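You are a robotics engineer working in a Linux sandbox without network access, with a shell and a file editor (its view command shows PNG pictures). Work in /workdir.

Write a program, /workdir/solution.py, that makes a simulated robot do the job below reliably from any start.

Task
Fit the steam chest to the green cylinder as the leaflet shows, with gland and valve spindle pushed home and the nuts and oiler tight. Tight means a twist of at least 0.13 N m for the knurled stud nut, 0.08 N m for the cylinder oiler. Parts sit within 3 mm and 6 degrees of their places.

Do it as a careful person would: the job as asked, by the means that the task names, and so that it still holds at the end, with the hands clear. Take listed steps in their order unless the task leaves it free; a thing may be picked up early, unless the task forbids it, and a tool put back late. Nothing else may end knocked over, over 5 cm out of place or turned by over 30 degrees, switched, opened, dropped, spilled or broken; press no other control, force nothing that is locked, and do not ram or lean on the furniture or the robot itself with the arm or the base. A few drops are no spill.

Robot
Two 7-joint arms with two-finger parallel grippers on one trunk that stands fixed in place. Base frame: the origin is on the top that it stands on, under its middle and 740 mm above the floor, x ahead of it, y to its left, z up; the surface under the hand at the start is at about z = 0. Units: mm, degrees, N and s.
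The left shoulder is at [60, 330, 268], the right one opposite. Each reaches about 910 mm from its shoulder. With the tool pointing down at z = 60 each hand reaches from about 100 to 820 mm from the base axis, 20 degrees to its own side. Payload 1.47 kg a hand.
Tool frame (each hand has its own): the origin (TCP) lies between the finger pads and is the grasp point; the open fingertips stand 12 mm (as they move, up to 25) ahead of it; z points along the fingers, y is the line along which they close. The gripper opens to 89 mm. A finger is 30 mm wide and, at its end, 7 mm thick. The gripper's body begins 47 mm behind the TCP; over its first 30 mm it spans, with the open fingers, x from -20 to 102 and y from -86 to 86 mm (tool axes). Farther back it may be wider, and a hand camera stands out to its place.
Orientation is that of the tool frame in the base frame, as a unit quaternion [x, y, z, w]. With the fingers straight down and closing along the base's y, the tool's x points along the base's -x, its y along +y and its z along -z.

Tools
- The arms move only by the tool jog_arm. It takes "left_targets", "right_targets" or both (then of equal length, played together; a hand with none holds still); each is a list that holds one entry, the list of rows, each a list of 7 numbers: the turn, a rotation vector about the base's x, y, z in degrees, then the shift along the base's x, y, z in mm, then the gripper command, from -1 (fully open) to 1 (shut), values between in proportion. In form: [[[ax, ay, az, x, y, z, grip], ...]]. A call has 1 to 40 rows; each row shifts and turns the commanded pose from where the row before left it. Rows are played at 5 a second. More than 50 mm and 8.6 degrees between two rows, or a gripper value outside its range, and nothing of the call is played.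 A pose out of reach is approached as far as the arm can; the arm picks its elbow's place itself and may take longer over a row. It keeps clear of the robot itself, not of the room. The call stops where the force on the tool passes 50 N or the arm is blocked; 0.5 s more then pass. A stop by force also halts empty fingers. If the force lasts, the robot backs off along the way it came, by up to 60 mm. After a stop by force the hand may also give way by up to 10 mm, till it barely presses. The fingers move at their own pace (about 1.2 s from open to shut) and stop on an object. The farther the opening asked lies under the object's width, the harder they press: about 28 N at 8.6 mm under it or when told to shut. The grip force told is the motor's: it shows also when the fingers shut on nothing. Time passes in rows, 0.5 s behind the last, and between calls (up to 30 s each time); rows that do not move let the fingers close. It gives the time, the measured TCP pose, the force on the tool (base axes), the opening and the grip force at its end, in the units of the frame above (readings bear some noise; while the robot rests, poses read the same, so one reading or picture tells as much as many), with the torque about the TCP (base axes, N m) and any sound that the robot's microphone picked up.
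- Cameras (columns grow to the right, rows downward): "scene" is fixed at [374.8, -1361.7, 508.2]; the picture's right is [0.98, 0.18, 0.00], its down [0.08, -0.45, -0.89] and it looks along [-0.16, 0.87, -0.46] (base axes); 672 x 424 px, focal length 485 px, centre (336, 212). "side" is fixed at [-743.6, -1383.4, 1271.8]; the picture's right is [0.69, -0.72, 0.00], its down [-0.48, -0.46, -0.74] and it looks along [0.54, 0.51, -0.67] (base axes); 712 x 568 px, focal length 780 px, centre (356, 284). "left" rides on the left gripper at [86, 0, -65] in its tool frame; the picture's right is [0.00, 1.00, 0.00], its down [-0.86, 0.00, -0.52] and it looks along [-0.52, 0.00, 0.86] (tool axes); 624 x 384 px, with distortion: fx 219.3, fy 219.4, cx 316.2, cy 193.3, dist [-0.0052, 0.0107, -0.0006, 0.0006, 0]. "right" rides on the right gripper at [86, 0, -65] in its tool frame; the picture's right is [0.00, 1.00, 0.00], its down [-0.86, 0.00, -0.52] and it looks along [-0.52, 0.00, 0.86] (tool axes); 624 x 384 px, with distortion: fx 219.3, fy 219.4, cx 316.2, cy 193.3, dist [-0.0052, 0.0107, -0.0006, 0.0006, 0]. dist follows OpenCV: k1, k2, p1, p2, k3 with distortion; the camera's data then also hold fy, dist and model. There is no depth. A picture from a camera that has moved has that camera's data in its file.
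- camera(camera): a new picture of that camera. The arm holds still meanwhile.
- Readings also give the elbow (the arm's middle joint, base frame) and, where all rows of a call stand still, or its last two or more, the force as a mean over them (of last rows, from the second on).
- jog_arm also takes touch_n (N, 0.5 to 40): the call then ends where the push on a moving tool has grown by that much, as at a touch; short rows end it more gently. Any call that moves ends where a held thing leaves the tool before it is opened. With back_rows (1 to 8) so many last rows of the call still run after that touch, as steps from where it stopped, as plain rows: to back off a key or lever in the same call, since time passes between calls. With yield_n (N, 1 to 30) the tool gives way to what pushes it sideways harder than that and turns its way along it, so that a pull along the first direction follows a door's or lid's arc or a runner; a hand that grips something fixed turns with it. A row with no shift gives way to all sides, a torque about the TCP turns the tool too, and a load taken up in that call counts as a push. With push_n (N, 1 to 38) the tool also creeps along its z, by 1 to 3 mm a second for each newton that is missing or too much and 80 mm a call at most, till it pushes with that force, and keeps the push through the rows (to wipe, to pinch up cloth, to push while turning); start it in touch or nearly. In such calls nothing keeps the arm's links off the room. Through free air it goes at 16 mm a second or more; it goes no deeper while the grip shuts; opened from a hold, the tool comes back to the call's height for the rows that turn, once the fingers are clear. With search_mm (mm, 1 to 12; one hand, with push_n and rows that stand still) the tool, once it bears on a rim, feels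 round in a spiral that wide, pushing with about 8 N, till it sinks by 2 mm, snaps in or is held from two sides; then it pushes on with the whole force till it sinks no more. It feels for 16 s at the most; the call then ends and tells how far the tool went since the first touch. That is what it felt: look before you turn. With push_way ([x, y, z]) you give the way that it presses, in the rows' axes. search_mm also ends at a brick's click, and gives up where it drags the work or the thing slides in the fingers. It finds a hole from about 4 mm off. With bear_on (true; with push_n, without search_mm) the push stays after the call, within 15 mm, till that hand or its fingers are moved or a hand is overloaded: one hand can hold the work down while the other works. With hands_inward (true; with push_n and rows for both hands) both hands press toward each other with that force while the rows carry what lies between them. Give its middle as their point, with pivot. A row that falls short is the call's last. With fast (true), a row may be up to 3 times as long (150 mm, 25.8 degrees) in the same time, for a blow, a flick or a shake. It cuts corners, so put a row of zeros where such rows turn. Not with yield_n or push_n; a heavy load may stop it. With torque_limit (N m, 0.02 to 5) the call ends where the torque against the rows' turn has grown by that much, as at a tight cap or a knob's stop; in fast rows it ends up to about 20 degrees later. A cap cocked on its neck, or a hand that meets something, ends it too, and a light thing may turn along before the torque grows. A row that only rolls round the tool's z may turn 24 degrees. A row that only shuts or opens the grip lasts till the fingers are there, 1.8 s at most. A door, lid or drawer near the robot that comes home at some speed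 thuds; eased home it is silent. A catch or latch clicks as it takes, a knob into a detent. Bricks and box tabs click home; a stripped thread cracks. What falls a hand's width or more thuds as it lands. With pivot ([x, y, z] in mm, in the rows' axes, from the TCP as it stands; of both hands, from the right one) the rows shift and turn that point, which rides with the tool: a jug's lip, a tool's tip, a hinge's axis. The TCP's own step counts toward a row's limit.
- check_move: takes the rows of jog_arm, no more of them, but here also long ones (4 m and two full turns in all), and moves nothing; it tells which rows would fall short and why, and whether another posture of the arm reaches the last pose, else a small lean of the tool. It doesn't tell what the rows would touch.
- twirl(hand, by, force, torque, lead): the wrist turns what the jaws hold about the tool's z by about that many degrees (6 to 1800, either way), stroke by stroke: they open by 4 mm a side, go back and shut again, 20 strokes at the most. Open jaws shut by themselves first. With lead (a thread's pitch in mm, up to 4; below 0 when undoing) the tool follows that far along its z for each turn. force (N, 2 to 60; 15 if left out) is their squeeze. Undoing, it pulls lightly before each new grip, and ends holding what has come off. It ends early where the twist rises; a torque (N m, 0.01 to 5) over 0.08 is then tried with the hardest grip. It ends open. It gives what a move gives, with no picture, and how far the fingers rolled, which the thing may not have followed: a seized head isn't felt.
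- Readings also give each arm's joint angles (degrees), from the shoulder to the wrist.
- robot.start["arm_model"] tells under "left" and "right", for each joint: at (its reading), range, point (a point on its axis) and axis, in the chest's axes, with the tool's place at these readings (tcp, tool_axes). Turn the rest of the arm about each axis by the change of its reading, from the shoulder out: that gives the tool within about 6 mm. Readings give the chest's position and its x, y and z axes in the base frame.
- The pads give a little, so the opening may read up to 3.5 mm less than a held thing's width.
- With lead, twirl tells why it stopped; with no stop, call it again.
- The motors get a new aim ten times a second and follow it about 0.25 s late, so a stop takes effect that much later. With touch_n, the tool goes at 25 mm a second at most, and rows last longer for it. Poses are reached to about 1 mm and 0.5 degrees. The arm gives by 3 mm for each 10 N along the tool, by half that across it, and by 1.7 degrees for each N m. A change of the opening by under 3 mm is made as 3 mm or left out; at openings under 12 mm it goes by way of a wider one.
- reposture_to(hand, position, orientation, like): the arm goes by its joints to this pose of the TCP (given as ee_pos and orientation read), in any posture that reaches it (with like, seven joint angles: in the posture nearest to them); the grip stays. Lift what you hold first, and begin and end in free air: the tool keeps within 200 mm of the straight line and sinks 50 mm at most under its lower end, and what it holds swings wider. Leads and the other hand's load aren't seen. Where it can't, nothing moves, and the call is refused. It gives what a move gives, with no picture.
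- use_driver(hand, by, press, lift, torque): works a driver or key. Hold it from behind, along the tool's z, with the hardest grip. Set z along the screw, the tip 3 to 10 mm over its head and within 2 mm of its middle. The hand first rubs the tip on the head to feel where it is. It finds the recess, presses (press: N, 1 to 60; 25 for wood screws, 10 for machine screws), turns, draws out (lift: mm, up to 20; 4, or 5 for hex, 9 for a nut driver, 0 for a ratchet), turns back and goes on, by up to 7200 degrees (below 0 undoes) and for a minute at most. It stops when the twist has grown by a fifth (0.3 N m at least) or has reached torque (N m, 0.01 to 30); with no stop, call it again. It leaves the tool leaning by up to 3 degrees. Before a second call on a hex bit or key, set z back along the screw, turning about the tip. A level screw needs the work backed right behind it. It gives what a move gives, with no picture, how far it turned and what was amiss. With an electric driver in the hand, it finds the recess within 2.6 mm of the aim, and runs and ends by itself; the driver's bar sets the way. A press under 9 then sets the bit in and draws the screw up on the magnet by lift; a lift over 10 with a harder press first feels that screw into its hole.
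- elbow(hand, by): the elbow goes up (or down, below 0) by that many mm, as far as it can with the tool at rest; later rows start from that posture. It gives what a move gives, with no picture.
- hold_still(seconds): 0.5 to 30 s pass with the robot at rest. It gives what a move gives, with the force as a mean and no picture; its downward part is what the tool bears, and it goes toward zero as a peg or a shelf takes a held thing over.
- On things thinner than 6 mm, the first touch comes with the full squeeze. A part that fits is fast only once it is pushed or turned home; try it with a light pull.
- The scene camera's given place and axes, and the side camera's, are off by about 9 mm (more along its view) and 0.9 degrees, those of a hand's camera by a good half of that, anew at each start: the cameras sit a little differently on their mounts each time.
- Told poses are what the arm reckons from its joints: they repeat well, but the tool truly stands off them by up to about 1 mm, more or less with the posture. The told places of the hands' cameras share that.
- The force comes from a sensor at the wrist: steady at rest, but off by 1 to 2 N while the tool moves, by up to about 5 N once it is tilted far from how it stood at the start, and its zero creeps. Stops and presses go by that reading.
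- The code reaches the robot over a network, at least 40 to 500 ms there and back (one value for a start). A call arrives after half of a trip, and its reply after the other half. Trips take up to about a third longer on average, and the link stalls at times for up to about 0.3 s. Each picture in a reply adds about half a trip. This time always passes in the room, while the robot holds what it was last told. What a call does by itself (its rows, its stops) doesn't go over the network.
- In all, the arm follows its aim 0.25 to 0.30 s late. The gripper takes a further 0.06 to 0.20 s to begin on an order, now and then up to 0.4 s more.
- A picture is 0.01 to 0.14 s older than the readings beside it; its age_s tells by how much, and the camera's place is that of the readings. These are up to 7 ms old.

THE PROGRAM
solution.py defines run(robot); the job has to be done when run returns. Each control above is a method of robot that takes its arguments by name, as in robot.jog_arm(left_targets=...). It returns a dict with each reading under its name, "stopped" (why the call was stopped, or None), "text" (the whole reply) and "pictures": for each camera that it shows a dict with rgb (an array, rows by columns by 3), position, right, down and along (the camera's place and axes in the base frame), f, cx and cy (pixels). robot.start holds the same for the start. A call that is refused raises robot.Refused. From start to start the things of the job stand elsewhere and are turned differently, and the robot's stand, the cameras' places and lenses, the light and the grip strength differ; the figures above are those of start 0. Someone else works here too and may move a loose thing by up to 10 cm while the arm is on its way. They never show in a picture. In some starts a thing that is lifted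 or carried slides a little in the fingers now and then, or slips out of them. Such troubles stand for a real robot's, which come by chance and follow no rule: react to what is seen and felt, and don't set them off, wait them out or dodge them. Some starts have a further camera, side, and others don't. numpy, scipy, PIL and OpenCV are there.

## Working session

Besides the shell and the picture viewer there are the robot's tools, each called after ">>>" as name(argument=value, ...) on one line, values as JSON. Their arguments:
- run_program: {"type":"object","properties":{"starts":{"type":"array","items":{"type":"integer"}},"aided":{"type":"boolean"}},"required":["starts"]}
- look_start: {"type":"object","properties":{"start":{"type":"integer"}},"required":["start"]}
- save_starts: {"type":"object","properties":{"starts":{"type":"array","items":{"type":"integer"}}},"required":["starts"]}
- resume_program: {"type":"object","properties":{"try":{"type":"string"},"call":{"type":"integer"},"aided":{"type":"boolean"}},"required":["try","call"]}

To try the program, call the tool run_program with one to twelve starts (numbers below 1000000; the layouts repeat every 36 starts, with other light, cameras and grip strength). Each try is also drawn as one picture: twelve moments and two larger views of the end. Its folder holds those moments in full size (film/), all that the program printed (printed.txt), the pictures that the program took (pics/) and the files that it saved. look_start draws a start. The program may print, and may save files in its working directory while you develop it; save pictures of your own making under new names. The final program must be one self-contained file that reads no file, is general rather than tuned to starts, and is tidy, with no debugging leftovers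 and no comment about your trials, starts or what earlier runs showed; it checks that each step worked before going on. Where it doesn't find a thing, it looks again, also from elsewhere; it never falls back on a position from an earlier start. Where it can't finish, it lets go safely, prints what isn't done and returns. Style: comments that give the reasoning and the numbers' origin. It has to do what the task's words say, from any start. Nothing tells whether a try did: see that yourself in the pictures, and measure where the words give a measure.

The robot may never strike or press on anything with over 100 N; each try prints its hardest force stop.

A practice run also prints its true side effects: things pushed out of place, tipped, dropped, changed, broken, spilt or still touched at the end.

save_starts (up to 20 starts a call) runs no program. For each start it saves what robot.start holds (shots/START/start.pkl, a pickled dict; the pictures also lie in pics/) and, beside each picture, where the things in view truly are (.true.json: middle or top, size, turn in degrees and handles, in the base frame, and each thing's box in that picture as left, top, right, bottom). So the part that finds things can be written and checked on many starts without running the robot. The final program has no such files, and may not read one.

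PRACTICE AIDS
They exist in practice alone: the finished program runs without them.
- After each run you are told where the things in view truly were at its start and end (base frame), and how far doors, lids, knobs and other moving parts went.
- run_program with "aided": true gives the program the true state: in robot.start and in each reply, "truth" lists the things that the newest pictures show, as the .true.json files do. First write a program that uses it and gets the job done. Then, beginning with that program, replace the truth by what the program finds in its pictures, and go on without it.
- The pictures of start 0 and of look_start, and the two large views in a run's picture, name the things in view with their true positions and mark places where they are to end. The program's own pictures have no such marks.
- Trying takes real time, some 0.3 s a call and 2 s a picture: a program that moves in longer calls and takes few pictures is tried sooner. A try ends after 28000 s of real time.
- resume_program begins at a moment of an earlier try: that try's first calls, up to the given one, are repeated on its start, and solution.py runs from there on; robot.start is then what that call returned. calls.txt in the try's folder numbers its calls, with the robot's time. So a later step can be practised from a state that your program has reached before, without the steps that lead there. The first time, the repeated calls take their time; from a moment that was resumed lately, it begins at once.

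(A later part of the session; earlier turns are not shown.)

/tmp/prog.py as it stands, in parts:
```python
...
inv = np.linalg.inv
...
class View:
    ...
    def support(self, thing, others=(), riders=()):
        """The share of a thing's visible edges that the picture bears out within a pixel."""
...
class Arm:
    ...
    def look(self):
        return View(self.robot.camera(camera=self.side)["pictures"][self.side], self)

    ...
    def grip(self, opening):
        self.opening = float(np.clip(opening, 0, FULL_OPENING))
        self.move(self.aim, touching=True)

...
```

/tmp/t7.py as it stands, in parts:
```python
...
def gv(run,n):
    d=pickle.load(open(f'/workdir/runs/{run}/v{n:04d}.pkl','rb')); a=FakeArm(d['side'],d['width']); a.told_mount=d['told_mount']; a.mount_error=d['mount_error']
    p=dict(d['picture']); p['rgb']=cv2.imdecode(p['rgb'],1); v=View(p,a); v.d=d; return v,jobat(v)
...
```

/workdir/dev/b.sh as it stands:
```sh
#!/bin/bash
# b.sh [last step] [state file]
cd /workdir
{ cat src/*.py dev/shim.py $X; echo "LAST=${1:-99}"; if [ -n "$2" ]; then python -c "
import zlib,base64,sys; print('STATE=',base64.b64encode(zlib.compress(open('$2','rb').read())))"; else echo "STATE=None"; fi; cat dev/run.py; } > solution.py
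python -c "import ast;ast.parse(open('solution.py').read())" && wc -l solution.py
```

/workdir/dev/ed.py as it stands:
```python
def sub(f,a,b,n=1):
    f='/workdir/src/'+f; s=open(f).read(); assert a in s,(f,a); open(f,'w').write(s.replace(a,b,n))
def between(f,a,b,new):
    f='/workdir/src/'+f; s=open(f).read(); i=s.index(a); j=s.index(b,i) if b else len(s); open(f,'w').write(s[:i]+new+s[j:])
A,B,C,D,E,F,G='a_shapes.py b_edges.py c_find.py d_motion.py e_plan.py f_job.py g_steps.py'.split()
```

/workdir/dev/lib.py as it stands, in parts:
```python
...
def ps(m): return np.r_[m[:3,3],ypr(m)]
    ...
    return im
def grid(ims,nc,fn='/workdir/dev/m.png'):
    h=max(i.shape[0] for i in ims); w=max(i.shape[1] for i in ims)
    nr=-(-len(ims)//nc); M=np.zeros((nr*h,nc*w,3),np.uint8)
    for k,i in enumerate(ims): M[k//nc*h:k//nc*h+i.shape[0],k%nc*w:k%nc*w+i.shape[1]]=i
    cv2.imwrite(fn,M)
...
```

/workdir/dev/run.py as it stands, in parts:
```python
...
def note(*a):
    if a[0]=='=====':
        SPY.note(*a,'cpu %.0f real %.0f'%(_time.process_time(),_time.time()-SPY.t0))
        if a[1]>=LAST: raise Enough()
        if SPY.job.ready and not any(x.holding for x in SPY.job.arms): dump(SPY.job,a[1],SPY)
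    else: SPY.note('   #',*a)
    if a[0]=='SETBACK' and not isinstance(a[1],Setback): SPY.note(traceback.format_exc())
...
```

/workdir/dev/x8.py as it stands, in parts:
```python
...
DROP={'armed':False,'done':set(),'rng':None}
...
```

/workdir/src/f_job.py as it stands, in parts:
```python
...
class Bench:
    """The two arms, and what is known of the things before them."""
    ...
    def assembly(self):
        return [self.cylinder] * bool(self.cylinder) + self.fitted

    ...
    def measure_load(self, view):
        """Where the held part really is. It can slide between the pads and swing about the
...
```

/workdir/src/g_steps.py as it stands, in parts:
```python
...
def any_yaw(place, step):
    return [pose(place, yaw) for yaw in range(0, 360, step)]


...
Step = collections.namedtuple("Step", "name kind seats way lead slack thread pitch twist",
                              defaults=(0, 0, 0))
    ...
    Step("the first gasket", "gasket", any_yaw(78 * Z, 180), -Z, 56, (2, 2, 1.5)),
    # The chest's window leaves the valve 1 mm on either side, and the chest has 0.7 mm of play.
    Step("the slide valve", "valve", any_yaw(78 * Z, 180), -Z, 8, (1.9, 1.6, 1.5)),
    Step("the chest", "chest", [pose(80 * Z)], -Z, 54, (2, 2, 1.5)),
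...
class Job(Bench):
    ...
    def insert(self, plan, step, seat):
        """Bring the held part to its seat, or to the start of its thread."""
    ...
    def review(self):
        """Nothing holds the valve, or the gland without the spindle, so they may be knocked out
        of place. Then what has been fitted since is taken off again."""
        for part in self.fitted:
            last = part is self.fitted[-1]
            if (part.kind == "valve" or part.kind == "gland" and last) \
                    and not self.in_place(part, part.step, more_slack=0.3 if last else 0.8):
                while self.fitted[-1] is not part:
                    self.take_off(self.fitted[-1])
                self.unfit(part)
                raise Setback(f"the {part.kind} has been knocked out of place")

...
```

```bash
cd /workdir; grep "=====\|SETBACK\|# " runs/052_start10/log.txt | cut -c1-170
```

```text
   # assembly [ 295.61 -184.6     0.07  -89.69    0.03   -0.05] 0.81 334
   # make_out gland (array([ 292.67, -164.92,   90.54,    6.7 ,  -54.94,  -64.77]), array([0.77, 0.53, 0.  ]), True)
   # assembly [ 296.51 -185.49    0.06  -89.51   -0.01    0.05] 0.65 202
   # grasp chest (array([0., 1., 0.]), 58)  [ 296.67 -186.39  108.41   90.35    0.      0.03] 0.0
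   # assembly [ 296.31 -185.26   -0.11  -89.72    0.     -0.05] 0.7 373
   # make_out gland (array([ 297.34, -163.87,   87.67,   -2.66,    0.  ,    0.  ]), array([0.73, 0.53, 1.  ]), True)
   # assembly [ 296.12 -185.08   -0.16  -89.65    0.     -0.01] 0.74 313
   # grasp valve (array([0., 1., 0.]), 28)  [ 296.11 -200.62  107.68   88.04    0.      0.04] 0.0
   # assembly [ 295.91 -184.79   -0.28  -89.64   -0.02   -0.05] 0.76 381
   # make_out gland (array([ 297.48, -162.66,   88.09,   -2.72,    0.  ,    0.  ]), array([0.75, 0.67, 1.  ]), True)
   # assembly [ 295.92 -185.06    0.1   -89.73   -0.      0.  ] 0.69 342
   # grasp gland (array([0., 1., 0.]), 23)  [ 296.16 -162.82  107.03  178.24    0.      0.  ] 0.0
===== 2 the slide valve cpu 36 real 136
   # grasp valve (array([0., 1., 0.]), 28)  [380.97 -45.99  30.77  87.72   0.     0.  ] 0.0
   # assembly [ 295.94 -185.27   -0.43  -89.69   -0.05   -0.04] 0.77 355
   # assembly [ 296.07 -185.17   -0.2   -89.69   -0.04   -0.05] 0.77 168
   # slide valve 0.1 [-0.2  -0.1   1.4   0.04 -0.03  0.  ]
   # assembly [ 295.98 -185.19   -0.37  -89.68   -0.05   -0.03] 0.79 336
   # seated valve [0.62 1.65 0.17] 0.06289991722820043 0.94 0.84
   # assembly [ 296.45 -185.3    -0.21  -89.68   -0.01    0.01] 0.78 315
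   # seated valve [1.13 1.55 0.06] 0.902674995536516 0.91 0.88
===== 3 the chest cpu 38 real 181
   # grasp chest (array([0., 1., 0.]), 58)  [ 380.5  -464.93   28.92   90.43    0.     -0.24] 0.0
   # assembly [ 296.32 -184.95   -0.09  -89.74    0.05    0.03] 0.78 213
   # slide chest 43.0 [-0.1   0.6  -0.1   0.04  0.   -0.03]
   # slide chest 19.6 [-0.2   0.4   0.1   0.02  0.01  0.  ]
   # slide chest 19.6 [-0.3   0.    1.    0.05  0.04 -0.02]
   # slide chest 19.3 [-0.2  -0.4   0.6   0.02  0.01 -0.01]
   # slide chest 19.5 [-0.1  -0.6   1.2   0.06  0.04  0.  ]
   # slide chest 19.5 [-0.3  -0.6   1.4   0.06  0.02  0.  ]
   # assembly [ 296.48 -185.07   -0.19  -89.73    0.06    0.02] 0.76 217
   # slide chest 47.5 [ 0.1   0.3  -0.1   0.02  0.    0.  ]
   # slide chest 19.4 [-0.1   0.9   0.3   0.01 -0.04  0.02]
   # slide chest 19.4 [-0.3   0.8   1.5   0.02 -0.04 -0.02]
   # slide chest 19.4 [ 0.3  -0.7   1.    0.05 -0.05  0.02]
   # slide chest 19.6 [ 0.4  -0.2   1.3  -0.02 -0.08 -0.01]
   # slide chest 19.6 [ 0.3  -0.3   0.8   0.   -0.03 -0.02]
   # assembly [ 296.24 -185.18    0.09  -89.77    0.06    0.03] 0.79 215
   # slide chest 44.3 [ 0.6   1.2   0.2   0.02  0.02 -0.02]
   # slide chest 19.3 [-0.1  -0.2   1.    0.02  0.01 -0.01]
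   # slide chest 19.1 [ 0.    0.    1.3   0.    0.04 -0.01]
   # slide chest 19.1 [ 0.    0.    1.3  -0.03  0.04  0.  ]
   # slide chest 19.2 [-0.3   0.1   1.8  -0.05  0.01 -0.02]
   # slide chest 19.2 [-0.2   0.    1.5  -0.03  0.   -0.01]
   # SETBACK the chest catches on its way in
===== 3 the chest cpu 41 real 357
   # assembly [ 296.47 -185.1    -0.2   -89.78    0.01    0.03] 0.81 379
   # seated valve [-0.19  1.55  0.09] 0.759852904921057 0.91 0.88
   # grasp chest (array([0., 1., 0.]), 58)  [ 379.91 -466.19   28.92   90.36    0.     -0.24] 0.0
   # assembly [ 296.4  -185.05    0.18  -89.79    0.03    0.04] 0.76 215
   # slide chest 43.1 [ 0.    1.   -0.4   0.04  0.03 -0.03]
   # slide chest 19.1 [-1.1   2.7   0.5   0.06 -0.01  0.03]
   # slide chest -0.8 [ 0.    0.1   0.3   0.02 -0.03  0.01]
   # assembly [ 296.22 -185.29    0.03  -89.88    0.02   -0.05] 0.71 184
   # seated chest [ 0.17  0.2  -0.5 ] 0.1882203854658834 0.98 0.63
===== 4 the gland cpu 43 real 414
   # assembly [ 296.46 -185.32   -0.14  -89.71    0.02    0.01] 0.8 338
   # seated valve [-0.7  -0.02 -0.02] 0.09787377191926146 0.88 0.87
   # grasp gland (array([0., 1., 0.]), 23)  [ 420.01 -185.42   26.9    90.23    0.      0.  ] 0.0
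   # assembly [ 296.56 -185.22   -0.15  -89.81    0.02   -0.  ] 0.75 96
   # assembly [ 296.38 -185.28   -0.19  -89.81    0.02   -0.  ] 0.86 95
   # slide gland -2.0 [ 0.   -0.4   0.3  -0.01  0.   -0.02]
   # eased -0.6 [ 0.2   0.   -0.3  -0.02  0.05  0.  ]
   # assembly [ 296.36 -185.41   -0.12  -89.72   -0.01   -0.04] 0.8 332
   # seated gland [ 2.31  0.   -0.13] 0.2811371973791106 0.59 0.62
===== 5 the valve spindle cpu 47 real 457
```

```bash
cd /workdir; dev/L 052_start10 2 175 | head -42;  grep -h -A0 "slide chest" runs/04[4-9]*/log.txt runs/05[01]*/log.txt | awk '$4>15 && $4<23' | wc -l; for f in runs/04[4-9]*/log.txt runs/05[01]*/log.txt; do awk -v f=$f '/seated valve/{v=$0} /slide chest/{ if(!seen){sv=v; seen=1}; if($4>15&&$4<23) n++} END{if(seen) print f, n+0, substr(sv,18,24)}' $f; done
```

```text
===== 2 the slide valve cpu 36 real 136
82 837s r 7 [381.2 -45.7 85.9 87.9 -0. 0.3] e [0.4 0.4 0.1] F [-1.7,-0.3,-0.9] T [0.03,-0.28,0.0] w 42.0 J7 120.2 el 549 
83 camera right
85 839s r 1 [381.2 -46. 85.6 87.2 0. -0.3] e [ 0.2 -0. -0.2] F [-1.5,-0.1,-1.0] T [0.01,-0.23,0.0] w 42.0 J7 121.4 el 549 
 # grasp valve (array([0.,1.,0.]),28) [380.97 -45.99 30.77 87.72 0. 0. ] 0.0
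86 843s r 14 {'touch_n': 6} [380.7 -45.5 30.5 87.9 -0.1 -0.2] e [-0.3 0.5 -0.3] F [-1.6,-0.1,-0.9] T [0.01,-0.26,0.0] w 42.0 J7 110.8 el 527 
87 844s r 1 [380.8 -45.4 30.7 87.9 -0.1 -0.2] e [-0.1 0.4 0. ] F [-2.2,-0.1,-0.6] T [-0.01,-0.27,0.01] w 28.4 J7 110.9 el 527 
88 845s r 2 [380.4 -45.9 36.4 87.9 -0.1 -0.2] e [-0.5 -0.1 -0.3] F [-1.5,0.0,-2.5] T [-0.01,-0.24,0.0] w 28.4 J7 111.9 el 530 
89 848s r 4 [380.3 -44.9 62.9 87.9 -0.1 -0.2] e [-0.5 0.9 0.2] F [-1.6,0.0,-2.4] T [0.0,-0.25,0.0] w 28.4 J7 116.8 el 541 
91 854s r 27 [ 296.7 -230.1 168.6 -89.8 0.2 -0.2] e [ 0.6 -0. -0.2] F [-1.8,0.3,-2.3] T [-0.04,-0.27,0.0] w 28.4 J7 -17.5 el 359 
92 camera right
 # assembly [ 295.94 -185.27 -0.43 -89.69 -0.05 -0.04] 0.77 355
93 856s r 3 [ 296.6 -185.6 169. -89.9 0.2 -0.2] e [0.6 0.2 0.2] F [-1.7,-0.1,-2.4] T [0.01,-0.26,0.01] w 28.4 J7 -11.2 el 388 
94 859s r 11 {'touch_n': 5} [ 296.6 -185.5 116. -89.9 0.2 -0.1] e [ 0.6 0.3 -0.3] F [-1.7,-0.1,-2.3] T [0.0,-0.26,0.01] w 28.4 J7 -10.3 el 386 
95 860s r 1 [ 296.7 -185.3 116.2 -89.9 0.2 -0.2] e [ 1. 0.6 -0. ] F [-1.8,-0.1,-2.5] T [0.01,-0.27,0.0] w 28.4 J7 -10.3 el 386 
96 861s r 1 [ 295.8 -186.2 115.7 -89.9 0.2 -0.1] e [ 0.7 0.1 -0.5] F [-1.8,0.1,-2.5] T [-0.03,-0.29,0.01] w 28.4 J7 -10.4 el 385 
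97 862s r 1 [ 295.9 -186.2 115.7 -89.9 0.2 -0.1] e [ 0.6 -0.3 -0.5] F [-1.9,0.1,-2.5] T [-0.02,-0.29,0.0] w 28.4 J7 -10.4 el 385 
98 camera right
 # assembly [ 296.07 -185.17 -0.2 -89.69 -0.04 -0.05] 0.77 168
99 864s r 1 [ 296.6 -185.5 116.3 -89.9 0.2 -0.1] e [ 0.4 0.2 -0.2] F [-1.8,0.2,-2.5] T [-0.04,-0.28,0.0] w 28.4 J7 -10.3 el 386 
100 865s r 1 {'touch_n': 5} [ 296.4 -185.6 115.8 -89.4 0.1 -0.2] e [ 0.2 0.1 -0.7] F [-1.8,0.1,-2.5] T [-0.03,-0.27,0.0] w 28.4 J7 -10.5 el 382 
101 868s r 8 {'touch_n': 3} [ 296.7 -185.7 108.6 -89.4 0.1 -0.2] e [ 0.5 -0. 1.5] F [-2.0,0.0,-1.1] T [0.01,-0.3,0.0] w 28.4 J7 -10.4 el 383 stopped in row 8: TOUCH
 # slide valve 0.1 [-0.2 -0.1 1.4 0.04 -0.03 0. ]
102 869s r 1 [ 295.8 -185.4 108.4 -89.4 0.2 -0.1] e [-0.5 0.3 -0.2] F [-1.4,-0.2,-1.2] T [0.0,-0.27,0.0] w 28.4 J7 -10.3 el 383 
103 870s r 1 [ 296.4 -185.4 108.6 -89.3 0.1 -0.2] e [-0.2 0.5 0. ] F [-2.2,0.4,-1.1] T [0.0,-0.26,0.02] w 28.4 J7 -10.4 el 383 
104 871s r 1 [ 296.6 -185.5 108.6 -89.4 0.1 -0.2] e [0.2 0.6 0. ] F [-2.4,0.1,-1.3] T [0.04,-0.25,0.0] w 28.4 J7 -10.4 el 383 
105 872s r 1 [ 296.6 -185.5 108.6 -89.4 0.1 -0.2] e [0.2 0.6 0. ] F [-1.9,0.0,-1.2] T [-0.01,-0.29,0.01] w 40.0 J7 -10.4 el 383 
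106 874s r 3 [ 296.1 -185.6 118.5 -89.4 0.1 -0.1] e [-0.3 0.5 -0.1] F [-1.7,0.2,-1.2] T [-0.03,-0.27,0.0] w 40.0 J7 -10.8 el 384 
107 875s r 3 [ 295.9 -186.2 153.8 -89.4 0.1 -0.1] e [-0.7 -0.1 0.2] F [-1.7,0.1,-1.4] T [-0.02,-0.26,0.0] w 40.0 J7 -11.6 el 385 
109 877s r 2 [ 295.4 -229.9 157.8 -90.2 0.2 0.3] e [-1. 0.2 -0. ] F [-1.8,0.1,-1.4] T [-0.02,-0.28,0.0] w 88.4 J7 -17.3 el 358 
110 camera right
 # assembly [ 295.98 -185.19 -0.37 -89.68 -0.05 -0.03] 0.79 336
 # seated valve [0.62 1.65 0.17] 0.06289991722820043 0.94 0.84
112 884s r 27 [ 296.6 -225. 179.5 90.5 -0.1 -0.2] e [0.2 0.1 0.7] F [-1.5,0.2,-1.3] T [-0.03,-0.24,0.01] w 88.4 J7 136.5 el 495 
113 camera right
 # assembly [ 296.45 -185.3 -0.21 -89.68 -0.01 0.01] 0.78 315
 # seated valve [1.13 1.55 0.06] 0.902674995536516 0.91 0.88
===== 3 the chest cpu 38 real 181
115 888s r 11 [ 379.7 -464.2 84.5 90.6 0. 0. ] e [ 0. -0.7 0.6] F [-1.8,0.0,-1.3] T [0.01,-0.29,0.0] w 71.6 J7 106.4 el 491 
116 camera right
118 891s r 1 [ 380.5 -464.1 84.7 90.6 -0.2 -0.2] e [0.2 0.8 0.8] F [-1.6,0.2,-1.3] T [-0.04,-0.24,0.0] w 71.6 J7 106.5 el 492 
 # grasp chest (array([0.,1.,0.]),58) [ 380.5 -464.93 28.92 90.43 0. -0.24] 0.0
11
runs/044_start1/log.txt 0  [0.04 0.   0.14] [-0.88
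runs/044_start41/log.txt 0  [-1.14 -0.26  0.22] [ 0
runs/044_start44/log.txt 1  [-0.08 -0.45  0.83] [-2
runs/044_start5/log.txt 1  [ 1.03 -0.26 -0.36] [-0
runs/044_start56/log.txt 0  [-0.21 -0.73  0.01] [ 0
runs/045_start0/log.txt 0  [-0.58  0.4  -0.07] 0.3
runs/045_start12/log.txt 1  [-0.98 -0.54  0.  ] 0.3
runs/045_start13/log.txt 0  [-0.54 -0.81 -0.06] 0.2
runs/045_start14/log.txt 0  [-0.02  0.47 -0.1 ] 0.5
runs/045_start15/log.txt 0  [-1.    0.02 -0.05] 0.4
runs/045_start20/log.txt 1  [ 1.19  0.76 -0.09] 0.1
runs/045_start3/log.txt 1  [ 0.88 -0.26  0.03] 0.1
runs/045_start41/log.txt 0  [-0.72  0.79 -0.  ] 0.2
runs/045_start44/log.txt 0  [ 1.01  0.13 -0.09] 0.1
runs/045_start5/log.txt 0  [-0.55  0.16 -0.18] 0.3
runs/045_start8/log.txt 0  [-1.08 -0.17 -0.02] 0.2
runs/050_start3/log.txt 0  [1.16 0.95 0.07] 0.5980
runs/050_start9/log.txt 0  [ 0.29  0.42 -0.01] 1.4
runs/051_start10/log.txt 6  [0.54 0.32 0.16] 0.5630
runs/051_start27/log.txt 0  [ 0.17  0.81 -0.03] 0.0
```

```bash
cd /workdir; cat > /tmp/t9.py <<'E'
import sys; sys.path.insert(0,'/tmp')
from t7 import *
ims=[]
for run,n in (('052_start10',92),('052_start10',98),('051_start19',176),('051_start19',180),('051_start4',163),('051_start4',169)):
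    v,j=gv(run,n); a=v.arm; g=a.holding; b=a.in_hand.copy()
    j.measure_load(v); print(run,n,'assumed',ps(b),'seen',ps(inv(v.tool)@g.pose),round(v.support(g,j.assembly()),2))
E
python /tmp/t9.py
```

```text
052_start10 92 assumed [  0.59   0.    30.7  180.     0.   180.  ] seen [  -0.31   -0.26   30.37 -179.91   -0.78 -179.89] 0.89
052_start10 98 assumed [  0.59   0.    30.7  180.     0.   180.  ] seen [  -0.68   -0.35   30.8  -179.94    0.93 -179.91] 0.87
051_start19 176 assumed [ -0.    -0.    30.77   0.     0.   180.  ] seen [ -2.     0.14  30.61  -0.06  -0.94 179.99] 0.92
051_start19 180 assumed [ -2.     0.14  30.61  -0.06  -0.94 179.99] seen [ -1.51   1.17  30.22   0.05  -1.09 179.95] 0.7
051_start4 163 assumed [  10.24   -0.     32.22   90.      0.   -133.  ] seen [  10.31    0.3    32.21   90.07    0.03 -132.99] 1.0
051_start4 169 assumed [  10.31    0.3    32.21   90.07    0.03 -132.99] seen [  11.77    0.29   31.3    90.06    0.03 -132.79] 1.0
```

```bash
cd /workdir; cat > /tmp/e7.py <<'E'
import sys; sys.path.insert(0,'/workdir/dev')
from ed import *
sub(G,'''    # The chest's window leaves the valve 1 mm on either side, and the chest has 0.7 mm of play.
    Step("the slide valve", "valve", any_yaw(78 * Z, 180), -Z, 8, (1.9, 1.6, 1.5)),''','''    # The chest's window leaves the valve 1 mm on either side.
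    Step("the slide valve", "valve", any_yaw(78 * Z, 180), -Z, 8, (1.9, 1.15, 1.5)),''')
sub(G,'more_slack=0.3 if last else 0.8','more_slack=0 if last else 0.8')
E
python /tmp/e7.py
cat > dev/x10.py <<'E'
DROP['done']|={'the first gasket','the slide valve','the chest'}
_lg=Bench.let_go
def _let_go(arm):
    if arm.holding and arm.holding.kind=='valve':
        note('VALVE before'); arm.look(); part=arm.holding; arm.holding=None; w=arm.width
        arm.grip(w+12); note('VALVE open'); arm.look(); arm.reply=dict(arm.reply,**{arm.side+'_width':w})
    _lg(arm)
Bench.let_go=staticmethod(_let_go)
E
X="dev/x8.py dev/x10.py" dev/b.sh
```

```text
2579 solution.py
```

>>> run_program(starts=[11,16,21,22])

```text
start 11: the program ran to its end; ended at 1891 s after 829 calls; force stops 0; side effects: none; picture: runs/053_start11/film.png
truly, at the start (base frame, mm): copper gasket middle [186.0, 223.0, 21.0], turned -91.0 degrees; steam chest middle [420.0, -87.0, 13.0], turned -125.0 degrees; slide valve middle [468.0, 246.0, 11.0], turned 174.0 degrees; brass gland middle [422.0, -236.0, 10.0], turned 12.0 degrees; valve spindle middle [214.0, -368.0, 25.0], turned -69.0 degrees; copper gasket middle [282.0, 222.0, 21.0], turned -91.0 degrees; chest cover middle [342.0, 85.0, 13.0], turned -87.0 degrees; cylinder oiler middle [344.0, -462.0, 12.0], turned 60.0 degrees; knurled stud nut middle [494.0, -282.0, 6.0], turned 104.0 degrees; knurled stud nut middle [211.0, -35.0, 6.0], turned -91.0 degrees; knurled stud nut middle [148.0, -364.0, 6.0], turned 146.0 degrees; knurled stud nut middle [201.0, -145.0, 6.0], turned 123.0 degrees; leaflet middle [598.0, -18.0, 133.0], turned -90.0 degrees; green cylinder middle [296.0, -104.0, 65.0], turned -90.0 degrees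; gasket rack middle [234.0, 223.0, 10.0], turned -91.0 degrees; domed hub cap middle [381.0, 405.0, 12.0], turned -90.0 degrees
truly, at the end (base frame, mm): 
Setback with the slide valve: the valve is not in its place.
Setback with the gland: dropped on purpose.
Setback with the valve spindle: dropped on purpose.
Setback with the valve spindle: the spindle is not where it was.
Setback with the second gasket: dropped on purpose.
Setback with the cover: dropped on purpose.
Setback with the cover: the cover slipped out of the fingers.
Setback with nut 1: dropped on purpose.
Setback with nut 1: enough of this one.
Setback with nut 2: the nut slipped out of the fingers.
Setback with nut 2: dropped on purpose.
Setback with nut 2: enough of this one.
Setback with the oiler: dropped on purpose.
Setback with the oiler: there is no grip from which the oiler can be fitted.
Setback with the oiler: there is no grip from which the oiler can be fitted.
Setback with the oiler: there is no grip from which the oiler can be fitted.
Setback with the oiler: there is no grip from which the oiler can be fitted.
Not fitted: the oiler.
1891 s; real 1549 cpu 258

start 16: the program ran to its end; ended at 1196 s after 624 calls; force stops 0; side effects: none; picture: runs/053_start16/film.png
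truly, at the start (base frame, mm): copper gasket middle [205.0, 318.0, 21.0], turned -67.0 degrees; steam chest middle [423.0, 96.0, 13.0], turned -175.0 degrees; slide valve middle [277.0, 189.0, 11.0], turned 123.0 degrees; brass gland middle [535.0, -208.0, 10.0], turned -34.0 degrees; valve spindle middle [108.0, -178.0, 25.0], turned -89.0 degrees; copper gasket middle [293.0, 356.0, 21.0], turned -67.0 degrees; chest cover middle [445.0, 251.0, 13.0], turned -98.0 degrees; cylinder oiler middle [384.0, -307.0, 12.0], turned 101.0 degrees; knurled stud nut middle [174.0, -2.0, 6.0], turned -77.0 degrees; knurled stud nut middle [125.0, -60.0, 6.0], turned 105.0 degrees; knurled stud nut middle [278.0, -248.0, 6.0], turned -59.0 degrees; knurled stud nut middle [426.0, -90.0, 6.0], turned -21.0 degrees; green cylinder middle [296.0, -4.0, 65.0], turned -90.0 degrees; gasket rack middle [249.0, 337.0, 10.0], turned -67.0 degrees; leaflet middle [594.0, 61.0, 133.0], turned -90.0 degrees; domed hub cap middle [381.0, 505.0, 12.0], turned -90.0 degrees
truly, at the end (base frame, mm): copper gasket middle [295.0, 14.0, 79.0], turned 90.0 degrees; steam chest middle [295.0, 16.0, 93.0], turned -90.0 degrees; slide valve middle [295.0, 14.0, 89.0], turned 90.0 degrees; brass gland middle [296.0, -34.0, 92.0], turned -90.0 degrees; valve spindle middle [296.0, -7.0, 92.0], turned -90.0 degrees; copper gasket middle [295.0, 15.0, 107.0], turned -90.0 degrees; chest cover middle [340.0, 200.0, 48.0], turned -90.0 degrees; cylinder oiler middle [384.0, -307.0, 12.0], turned 101.0 degrees; knurled stud nut middle [174.0, -2.0, 6.0], turned -77.0 degrees; knurled stud nut middle [125.0, -60.0, 6.0], turned 105.0 degrees; knurled stud nut middle [278.0, -248.0, 6.0], turned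 -59.0 degrees; knurled stud nut middle [426.0, -90.0, 6.0], turned -21.0 degrees; idler gear middle [131.0, -640.0, 19.0], turned -73.0 degrees; steel spoke middle [256.0, 681.0, 22.0], turned 1.0 degrees; steel spoke middle [256.0, 642.0, 22.0], turned 0.0 degrees; steel spoke middle [256.0, 603.0, 22.0], turned -1.0 degrees
Setback with the gland: dropped on purpose.
Setback with the valve spindle: dropped on purpose.
Setback with the valve spindle: the spindle is not where it was.
Setback with the second gasket: dropped on purpose.
Setback with the cover: dropped on purpose.
Setback with the cover: there is no grip from which the cover can be fitted.
Setback with the cover: there is no grip from which the cover can be fitted.
solution.py:2099: UserWarning: Gimbal lock detected. Setting third angle to zero since it is not possible to uniquely determine all angles.
  self.look_for(part)
Setback with the cover: the cover could not be made out from close by.
Setback with the cover: the cover could not be made out from close by.
Not fitted: the cover, nut 1, nut 2, the oiler.
1196 s; real 1179 cpu 256

start 21: the program ran to its end; ended at 874 s after 427 calls; force stops 0; side effects: none; picture: runs/053_start21/film.png
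truly, at the start (base frame, mm): copper gasket middle [293.0, 180.0, 21.0], turned -107.0 degrees; steam chest middle [117.0, 49.0, 13.0], turned -7.0 degrees; slide valve middle [429.0, 45.0, 11.0], turned 97.0 degrees; brass gland middle [113.0, -96.0, 10.0], turned 82.0 degrees; valve spindle middle [214.0, -399.0, 25.0], turned -65.0 degrees; copper gasket middle [385.0, 151.0, 21.0], turned -107.0 degrees; chest cover middle [380.0, -47.0, 13.0], turned -37.0 degrees; cylinder oiler middle [38.0, -144.0, 12.0], turned -153.0 degrees; knurled stud nut middle [237.0, -282.0, 6.0], turned 132.0 degrees; knurled stud nut middle [384.0, -145.0, 6.0], turned -138.0 degrees; knurled stud nut middle [160.0, -65.0, 6.0], turned 166.0 degrees; knurled stud nut middle [104.0, -189.0, 6.0], turned -105.0 degrees; leaflet middle [554.0, -208.0, 133.0], turned -89.0 degrees; gasket rack middle [339.0, 166.0, 10.0], turned -107.0 degrees; green cylinder middle [246.0, -154.0, 65.0], turned -90.0 degrees; spindle rest middle [214.0, -402.0, 14.0], turned -65.0 degrees
truly, at the end (base frame, mm): copper gasket middle [293.0, 180.0, 21.0], turned -107.0 degrees; steam chest middle [246.0, -133.0, 93.0], turned -91.0 degrees; slide valve middle [247.0, -133.0, 89.0], turned 89.0 degrees; brass gland middle [245.0, -183.0, 92.0], turned -91.0 degrees; valve spindle middle [278.0, -121.0, 16.0], turned -90.0 degrees; copper gasket middle [246.0, -134.0, 79.0], turned 90.0 degrees; chest cover middle [380.0, -47.0, 13.0], turned -37.0 degrees; cylinder oiler middle [38.0, -144.0, 12.0], turned -153.0 degrees; knurled stud nut middle [237.0, -282.0, 6.0], turned 132.0 degrees; knurled stud nut middle [384.0, -145.0, 6.0], turned -138.0 degrees; knurled stud nut middle [160.0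, -65.0, 6.0], turned 166.0 degrees; knurled stud nut middle [104.0, -189.0, 6.0], turned -105.0 degrees; idler gear middle [81.0, -790.0, 19.0], turned -73.0 degrees; steel spoke middle [206.0, 531.0, 22.0], turned 1.0 degrees; steel spoke middle [206.0, 492.0, 22.0], turned 0.0 degrees; double gear middle [-44.0, -785.0, 19.0], turned -56.0 degrees
Setback with the gland: dropped on purpose.
Setback with the valve spindle: dropped on purpose.
Setback with the valve spindle: the spindle is not where it was.
Setback with the valve spindle: the spindle is not where it was.
Setback with the valve spindle: the spindle is not where it was.
Setback with the valve spindle: the spindle is not where it was.
Not fitted: the valve spindle, the second gasket, the cover, nut 1, nut 2, the oiler.
874 s; real 853 cpu 247

start 22: the program ran to its end; ended at 975 s after 549 calls; force stops 0; side effects: none; picture: runs/053_start22/film.png
truly, at the start (base frame, mm): copper gasket middle [139.0, 15.0, 21.0], turned -89.0 degrees; steam chest middle [468.0, 26.0, 13.0], turned -38.0 degrees; slide valve middle [339.0, 14.0, 11.0], turned 72.0 degrees; brass gland middle [410.0, -177.0, 10.0], turned -24.0 degrees; valve spindle middle [250.0, -619.0, 25.0], turned -106.0 degrees; copper gasket middle [235.0, 17.0, 21.0], turned -89.0 degrees; chest cover middle [160.0, -196.0, 13.0], turned -175.0 degrees; cylinder oiler middle [56.0, -438.0, 12.0], turned 77.0 degrees; knurled stud nut middle [201.0, -298.0, 6.0], turned 108.0 degrees; knurled stud nut middle [450.0, -126.0, 6.0], turned -115.0 degrees; knurled stud nut middle [392.0, -126.0, 6.0], turned 178.0 degrees; knurled stud nut middle [307.0, -421.0, 6.0], turned -29.0 degrees; leaflet middle [600.0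, -396.0, 133.0], turned -93.0 degrees; green cylinder middle [296.0, -304.0, 65.0], turned -90.0 degrees; gasket rack middle [187.0, 16.0, 10.0], turned -89.0 degrees; spindle rest middle [248.0, -621.0, 14.0], turned -106.0 degrees
truly, at the end (base frame, mm): copper gasket middle [296.0, -284.0, 107.0], turned -91.0 degrees; steam chest middle [296.0, -284.0, 93.0], turned -91.0 degrees; slide valve middle [296.0, -285.0, 89.0], turned -90.0 degrees; brass gland middle [295.0, -334.0, 92.0], turned -91.0 degrees; valve spindle middle [295.0, -307.0, 92.0], turned -91.0 degrees; copper gasket middle [295.0, -284.0, 79.0], turned 90.0 degrees; chest cover middle [296.0, -285.0, 121.0], turned 90.0 degrees; cylinder oiler middle [56.0, -438.0, 12.0], turned 77.0 degrees; knurled stud nut middle [201.0, -298.0, 6.0], turned 108.0 degrees; knurled stud nut middle [450.0, -126.0, 6.0], turned -115.0 degrees; knurled stud nut middle [392.0, -126.0, 6.0], turned 178.0 degrees; knurled stud nut middle [307.0, -421.0, 6.0], turned -29.0 degrees; spindle rest middle [248.0, -621.0, 14.0], turned -106.0 degrees; double gear middle [6.0, -935.0, 19.0], turned -56.0 degrees; steel spoke middle [256.0, 381.0, 22.0], turned 1.0 degrees
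Setback with the gland: dropped on purpose.
Setback with the valve spindle: dropped on purpose.
Setback with the valve spindle: the spindle is not where it was.
Setback with the second gasket: dropped on purpose.
Setback with the cover: dropped on purpose.
Setback with nut 1: there is no grip from which the nut can be fitted.
Setback with nut 1: there is no grip from which the nut can be fitted.
Setback with nut 1: there is no grip from which the nut can be fitted.
Setback with nut 1: there is no grip from which the nut can be fitted.
Setback with nut 1: there is no grip from which the nut can be fitted.
Not fitted: nut 1, nut 2, the oiler.
972 s; real 994 cpu 190
```

```bash
cd /workdir; for s in 11 16 21 22; do echo "--- $s"; grep "=====\|SETBACK\|# make_out\|# DROP\|# grasp\|# shove\|seated valve" runs/053_start$s/log.txt | sed 's/array//g; s/  */ /g' | cut -c1-125 | awk '/===== 4/{f=1} f' | uniq | tail -n 48; done
```

```text
--- 11
===== 8 nut 2 cpu 197 real 1098
 # make_out nut (([ 442.77, -178.89, -2.91, -17.97, 0. , 0. ]), ([0.91, 0.72, 1. ]), True)
 # make_out nut (([ 442.88, -179.16, -2.81, 140.7 , 0. , 0. ]), ([0.76, 0.76, 1. ]), True)
 # grasp nut (([0., 1., 0.]), 17.6) [ 442.8 -179.01 27.19 -36.31 0. 0. ] 0.0
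 # SETBACK enough of this one
===== 8 the oiler cpu 214 real 1164
 # grasp oiler (([0., 1., 0.]), 25.6) [ 338.87 -473.36 28.38 -120.09 -55. -0. ] 0.0
 # grasp oiler (([0., 1., 0.]), 25.6) [ 399.21 -386.15 38.37 48. 0. 0. ] 0.0
 # DROP oiler 27 [ 299.53 -139.79 156.2 -97.29 -0.25 -0.07]
 # SETBACK dropped on purpose
===== 8 the oiler cpu 219 real 1214
 # make_out oiler (([ 332.83, -199.5 , 34. , 70.7 , -28.62, 161.62]), ([0.89, 0.59, 0. ]), True)
 # make_out oiler (([ 332.84, -199.71, 33.33, 84.24, -23.27, 156.7 ]), ([0.77, 0.47, 0. ]), True)
 # shove oiler [ 364.59 -167.12 31. 120. 20. 0. ] [-0.5 -0.87 0. ]
 # shove oiler [ 281.89 -273.23 31. 120. 20. 0. ] [0.87 0.5 0. ]
 # shove oiler [ 332.63 -234.36 27.26 60. 0. 0. ] [0.87 0.5 0. ]
 # shove oiler [ 419.53 -146.43 27.26 90. 0. 0. ] [-0. -1. 0.]
 # shove oiler [ 419.53 -280.33 27.26 60. 0. 0. ] [0. 1. 0.]
 # shove oiler [ 419.53 -145.27 27.26 90. 0. 0. ] [-0. -1. 0.]
 # SETBACK there is no grip from which the oiler can be fitted
===== 8 the oiler cpu 231 real 1306
 # make_out oiler (([ 326.55, -195.71, 33.43, 77.45, 31.32, -169.69]), ([0.81, 0.65, 0. ]), True)
 # make_out oiler (([ 326.19, -195.31, 33.3 , -47.68, -10.99, 148.98]), ([0.77, 0.81, 0. ]), True)
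 # shove oiler [ 287.76 -211.38 31. 120. 20. 0. ] [ 1. -0. -0.]
 # shove oiler [ 362.44 -238.22 27.26 60. 0. 0. ] [0.5 0.87 0. ]
 # shove oiler [ 412.77 -114.86 27.26 90. 0. 0. ] [-0. -1. 0.]
 # shove oiler [ 412.77 -253.14 27.26 60. 0. 0. ] [0. 1. 0.]
 # shove oiler [ 412.77 -115.16 27.26 90. 0. 0. ] [-0. -1. 0.]
 # shove oiler [ 412.77 -252.84 27.26 60. 0. 0. ] [0. 1. 0.]
 # SETBACK there is no grip from which the oiler can be fitted
===== 8 the oiler cpu 244 real 1402
 # make_out oiler (([ 453.28, -169.4 , 32.91, -104.74, -26.44, 158.21]), ([0.88, 0.75, 0. ]), True)
 # shove oiler [ 462.77 -143.49 27.26 90. 0. 0. ] [-0.5 -0.87 0. ]
 # shove oiler [ 447.01 -233.06 27.26 60. 0. 0. ] [-1. 0. 0.]
 # shove oiler [ 313.43 -252.7 27.26 60. 0. 0. ] [0.87 0.5 0. ]
 # shove oiler [ 381.52 -236.01 27.26 60. 0. 0. ] [0.5 0.87 0. ]
 # shove oiler [ 432.37 -113.16 27.26 90. 0. 0. ] [-0. -1. 0.]
 # shove oiler [ 432.37 -248.66 27.26 60. 0. 0. ] [0. 1. 0.]
 # SETBACK there is no grip from which the oiler can be fitted
===== 8 the oiler cpu 251 real 1477
 # make_out oiler (([ 386.63, -165.76, 33.06, -108.95, -33.01, -173.7 ]), ([0.82, 0.76, 0. ]), True)
 # shove oiler [ 367.42 -153.57 31. 90. 20. 0. ] [ 0.5 -0.87 -0. ]
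 # shove oiler [ 416.88 -270.16 27.26 60. 0. 0. ] [0. 1. 0.]
 # shove oiler [ 416.88 -207.4 27.26 60. 0. 0. ] [0. 1. 0.]
 # shove oiler [416.88 -68.44 27.26 90. 0. 0. ] [-0. -1. 0.]
 # shove oiler [ 416.88 -207.26 27.26 60. 0. 0. ] [0. 1. 0.]
 # shove oiler [416.88 -68.14 27.26 90. 0. 0. ] [-0. -1. 0.]
 # SETBACK there is no grip from which the oiler can be fitted
--- 16
 # make_out gland (([311.3 , -96.6 , 9.96, 156.28, 0. , 0. ]), ([0.76, 0.78, 1. ]), False)
 # seated valve [ 0.5 -0.48 0.05] 1.1959148975532845 1.0 0.36
 # grasp gland (([0., 1., 0.]), 23) [317.29 -99.42 28.85 -23.98 -10. 0. ] 0.0
 # grasp gland (([0., 1., 0.]), 23) [ 381.17 -221.12 26.9 -179.62 0. 0. ] 0.0
===== 5 the valve spindle cpu 77 real 430
 # grasp spindle (([ 0. , -0.77, 0.64]), 15) [ 122.76 -236.55 40.91 -80.82 7.64 -40.43] 0.0
 # DROP spindle 7 [ 291.46 -133.36 145.64 -88.94 0.38 20.03]
 # SETBACK dropped on purpose
===== 5 the valve spindle cpu 85 real 454
 # make_out spindle None
 # SETBACK the spindle is not where it was
===== 5 the valve spindle cpu 113 real 526
 # seated valve [ 1.12 -0.28 0.03] 0.11501325419728889 1.0 0.44
 # grasp spindle (([0., 1., 0.]), 15) [ 262.31 -208.19 26.83 -83.66 0. 0. ] 0.0
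===== 6 the second gasket cpu 119 real 636
 # grasp gasket (([0., 1., 0.]), 58) [291.81 354.51 37.23 -67.12 0. 0. ] 5.4775260307419416
 # DROP gasket 8 [311.29 256.27 51.4 45.28 -0.02 -0.26]
 # SETBACK dropped on purpose
===== 6 the second gasket cpu 122 real 655
 # make_out gasket (([ 313.95, 266.7 , 0. , -126.45, 0. , 0. ]), ([1. , 1.28, 1. ]), False)
 # grasp gasket (([0., 1., 0.]), 58) pinch [310.44 261.74 25.08 53.54 -20. 0. ] 0.0
===== 7 the cover cpu 136 real 756
 # grasp cover (([0., 1., 0.]), 58) [443.69 249.39 23.73 -98.62 0. 0. ] 0.0
 # grasp cover (([0., 1., 0.]), 58) [337.91 212.94 23.73 179.97 0. 0. ] 0.0
 # DROP cover 12 [295.13 59.25 163.4 -90.16 -0.08 0.08]
 # SETBACK dropped on purpose
===== 7 the cover cpu 144 real 792
 # make_out cover (([412.72, 121.02, 23.04, 13.92, -0.06, -89.16]), ([0.55, 0.36, 0. ]), True)
 # make_out cover (([411.74, 121.22, 28.69, 13.83, -0.02, -89.95]), ([0.92, 0.53, 0. ]), True)
 # shove cover [432.44 92.32 27.26 60. 0. 0. ] [-0.5 0.87 0. ]
 # shove cover [448.99 187.68 27.26 30. 0. 0. ] [-1. 0. 0.]
 # shove cover [252.79 151.88 27.26 0. 0. 0. ] [0.87 0.5 0. ]
 # shove cover [427.72 252.87 27.26 30. 0. 0. ] [-0.87 -0.5 0. ]
 # shove cover [253.8 152.47 27.26 0. 0. 0. ] [0.87 0.5 0. ]
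 # shove cover [428.06 253.07 27.26 30. 0. 0. ] [-0.87 -0.5 0. ]
 # SETBACK there is no grip from which the cover can be fitted
===== 7 the cover cpu 170 real 896
 # make_out cover (([ 308.71, 181.82, 22.99, -149.88, -0.07, 146.32]), ([0.92, 1. , 0. ]), True)
 # shove cover [244.58 152.81 27.44 0. 0. 0. ] [0.87 0.5 0. ]
 # shove cover [419.7 253.91 27.44 30. 0. 0. ] [-0.87 -0.5 0. ]
 # SETBACK there is no grip from which the cover can be fitted
===== 7 the cover cpu 193 real 973
 # make_out cover (([371.62, 225.37, 24.52, 17.39, 20. , 180. ]), ([0.81, 0.93, 1. ]), False)
 # grasp cover (([0., 1., 0.]), 58) [369.77 224.76 30.37 16.81 10. 0. ] 0.0
 # make_out cover (([338.88, 204.51, 48. , 89.88, 90. , 0. ]), ([0.82, 0.63, 1. ]), False)
 # SETBACK the cover could not be made out from close by
===== 7 the cover cpu 238 real 1107
 # SETBACK the cover could not be made out from close by
--- 21
===== 4 the gland cpu 44 real 255
 # seated valve [-0.48 0.82 0.01] 0.857048036116864 1.0 0.59
 # grasp gland (([0., 1., 0.]), 23) [115.32 -77.13 29.9 -97.42 0. 0. ] 0.0
 # DROP gland 9 [ 200.83 -126.55 147.51 30.02 0.14 -0.08]
 # SETBACK dropped on purpose
===== 4 the gland cpu 46 real 271
 # make_out gland (([ 0.76, -68.71, 9.96, -56.93, 0. , 0. ]), ([0.58, 0.56, 1. ]), False)
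 # make_out gland (([ -0.86, -70.07, 9.96, -53.75, 0. , 0. ]), ([0.66, 0.78, 1. ]), False)
 # seated valve [-0.45 0.79 0.04] 0.07261899560594935 1.0 0.6
 # grasp gland (([0., 1., 0.]), 23) [ 7.72 -81.2 28.9 127.26 10. 0. ] 0.0
 # grasp gland (([0., 1., 0.]), 23) [234.43 72.91 26.9 134.26 0. 0. ] 0.0
===== 5 the valve spindle cpu 66 real 387
 # grasp spindle (([0., 1., 0.]), 15) [ 241.65 -457.77 35.66 114.49 20. 0. ] 0.0
 # DROP spindle 11 [ 245.6 -153.77 171.76 -90.65 0.12 -0.03]
 # SETBACK dropped on purpose
===== 5 the valve spindle cpu 68 real 401
 # make_out spindle None
 # SETBACK the spindle is not where it was
===== 5 the valve spindle cpu 94 real 473
 # make_out spindle None
 # SETBACK the spindle is not where it was
===== 5 the valve spindle cpu 120 real 547
 # make_out spindle None
 # make_out spindle (([ 441.71, -127.48, 22.44, -88.92, 0. , 0. ]), ([0.4 , 0.81, 1. ]), True)
 # shove spindle [ 440.97 -174.59 42.29 90. 0. 0. ] [0. 1. 0.]
 # shove spindle [ 432.68 -110.9 46.03 180. -20. 0. ] [0. 1. 0.]
 # make_out spindle None
 # SETBACK the spindle is not where it was
===== 5 the valve spindle cpu 219 real 773
 # make_out spindle None
 # SETBACK the spindle is not where it was
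--- 22
 # grasp gland (([0., 1., 0.]), 23) [ 425.36 -184.3 26.9 155.64 0. 0. ] 0.0
 # DROP gland 3 [ 356.44 -265.51 133.32 -60.51 0.2 -0.12]
 # SETBACK dropped on purpose
===== 4 the gland cpu 38 real 276
 # make_out gland (([ 368.07, -313.46, 9.96, 66.63, 0. , 0. ]), ([0.59, 0.74, 1. ]), False)
 # make_out gland (([ 367.59, -313.41, 9.96, 62.77, 0. , 0. ]), ([0.62, 0.74, 1. ]), False)
 # seated valve [-0.24 -0.31 0.06] 0.11011930254413298 0.95 0.62
 # grasp gland (([1., 0., 0.]), 25.4) [ 380.34 -318.89 28.78 152.92 10. 0. ] 0.0
 # grasp gland (([0., 1., 0.]), 23) [ 300.05 -504.2 26.9 179.69 0. 0. ] 0.0
===== 5 the valve spindle cpu 61 real 393
 # grasp spindle (([0., 1., 0.]), 15) [ 231. -680.99 34.72 74.86 20. 0. ] 0.0
 # DROP spindle 10 [ 319.83 -304.92 160.19 -90.08 0.19 -0.01]
 # SETBACK dropped on purpose
===== 5 the valve spindle cpu 63 real 409
 # make_out spindle None
 # SETBACK the spindle is not where it was
===== 5 the valve spindle cpu 88 real 481
 # seated valve [-0.03 -0.31 0.05] 0.11943249213143046 0.97 0.59
 # grasp spindle (([0., 1., 0.]), 15) [ 369.68 -380.53 26.83 -168.34 0. 0. ] 0.0
===== 6 the second gasket cpu 94 real 563
 # grasp gasket (([0., 1., 0.]), 14) [161.03 15.5 39.96 -88.42 0. 0. ] 6.269333003195342
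 # DROP gasket 6 [ 232.66 -141.5 119.74 90.65 -0.16 -0.16]
 # SETBACK dropped on purpose
===== 6 the second gasket cpu 98 real 581
 # make_out gasket (([ 243.53, -103.48, 0. , 95.42, 0. , 0. ]), ([1. , 1.24, 1. ]), False)
 # grasp gasket (([0., 1., 0.]), 58) pinch [ 243.99 -110.05 25.08 95.36 -20. 0. ] 0.0
===== 7 the cover cpu 110 real 668
 # grasp cover (([0., 1., 0.]), 58) [ 163.9 -195.29 28.09 -175.24 25. 0. ] 0.0
 # DROP cover 24 [ 295.95 -296.62 171.09 90.31 -0.17 -0.26]
 # SETBACK dropped on purpose
===== 7 the cover cpu 113 real 688
 # make_out cover (([ 316.82, -292.95, 129.76, -89.48, 0. , 0. ]), ([0.89, 0.76, 1. ]), True)
 # grasp cover (([0., 1., 0.]), 58) [ 316.18 -293.43 152.49 90.37 0. 0. ] 2.6645352591003757e-15
 # grasp cover (([0., 1., 0.]), 58) [ 399.71 16.35 23.73 -179.93 0. 0. ] 0.0
===== 8 nut 1 cpu 142 real 822
 # SETBACK there is no grip from which the nut can be fitted
===== 8 nut 1 cpu 145 real 835
 # make_out nut (([ 199.59, -298.19, 0. , -69.29, 0. , 0. ]), ([0.99, 0.43, 1. ]), False)
 # SETBACK there is no grip from which the nut can be fitted
===== 8 nut 1 cpu 157 real 875
 # make_out nut (([ 199.51, -297.63, 0. , 37.72, 0. , 0. ]), ([1. , 0.4, 1. ]), False)
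 # SETBACK there is no grip from which the nut can be fitted
===== 8 nut 1 cpu 168 real 912
 # make_out nut (([ 199.96, -297.24, 0. , 176.52, 0. , 0. ]), ([1. , 0.51, 1. ]), False)
 # SETBACK there is no grip from which the nut can be fitted
===== 8 nut 1 cpu 179 real 952
 # make_out nut (([ 200.08, -297.48, 0. , -35.09, 0. , 0. ]), ([0.95, 0.38, 1. ]), False)
 # SETBACK there is no grip from which the nut can be fitted
```

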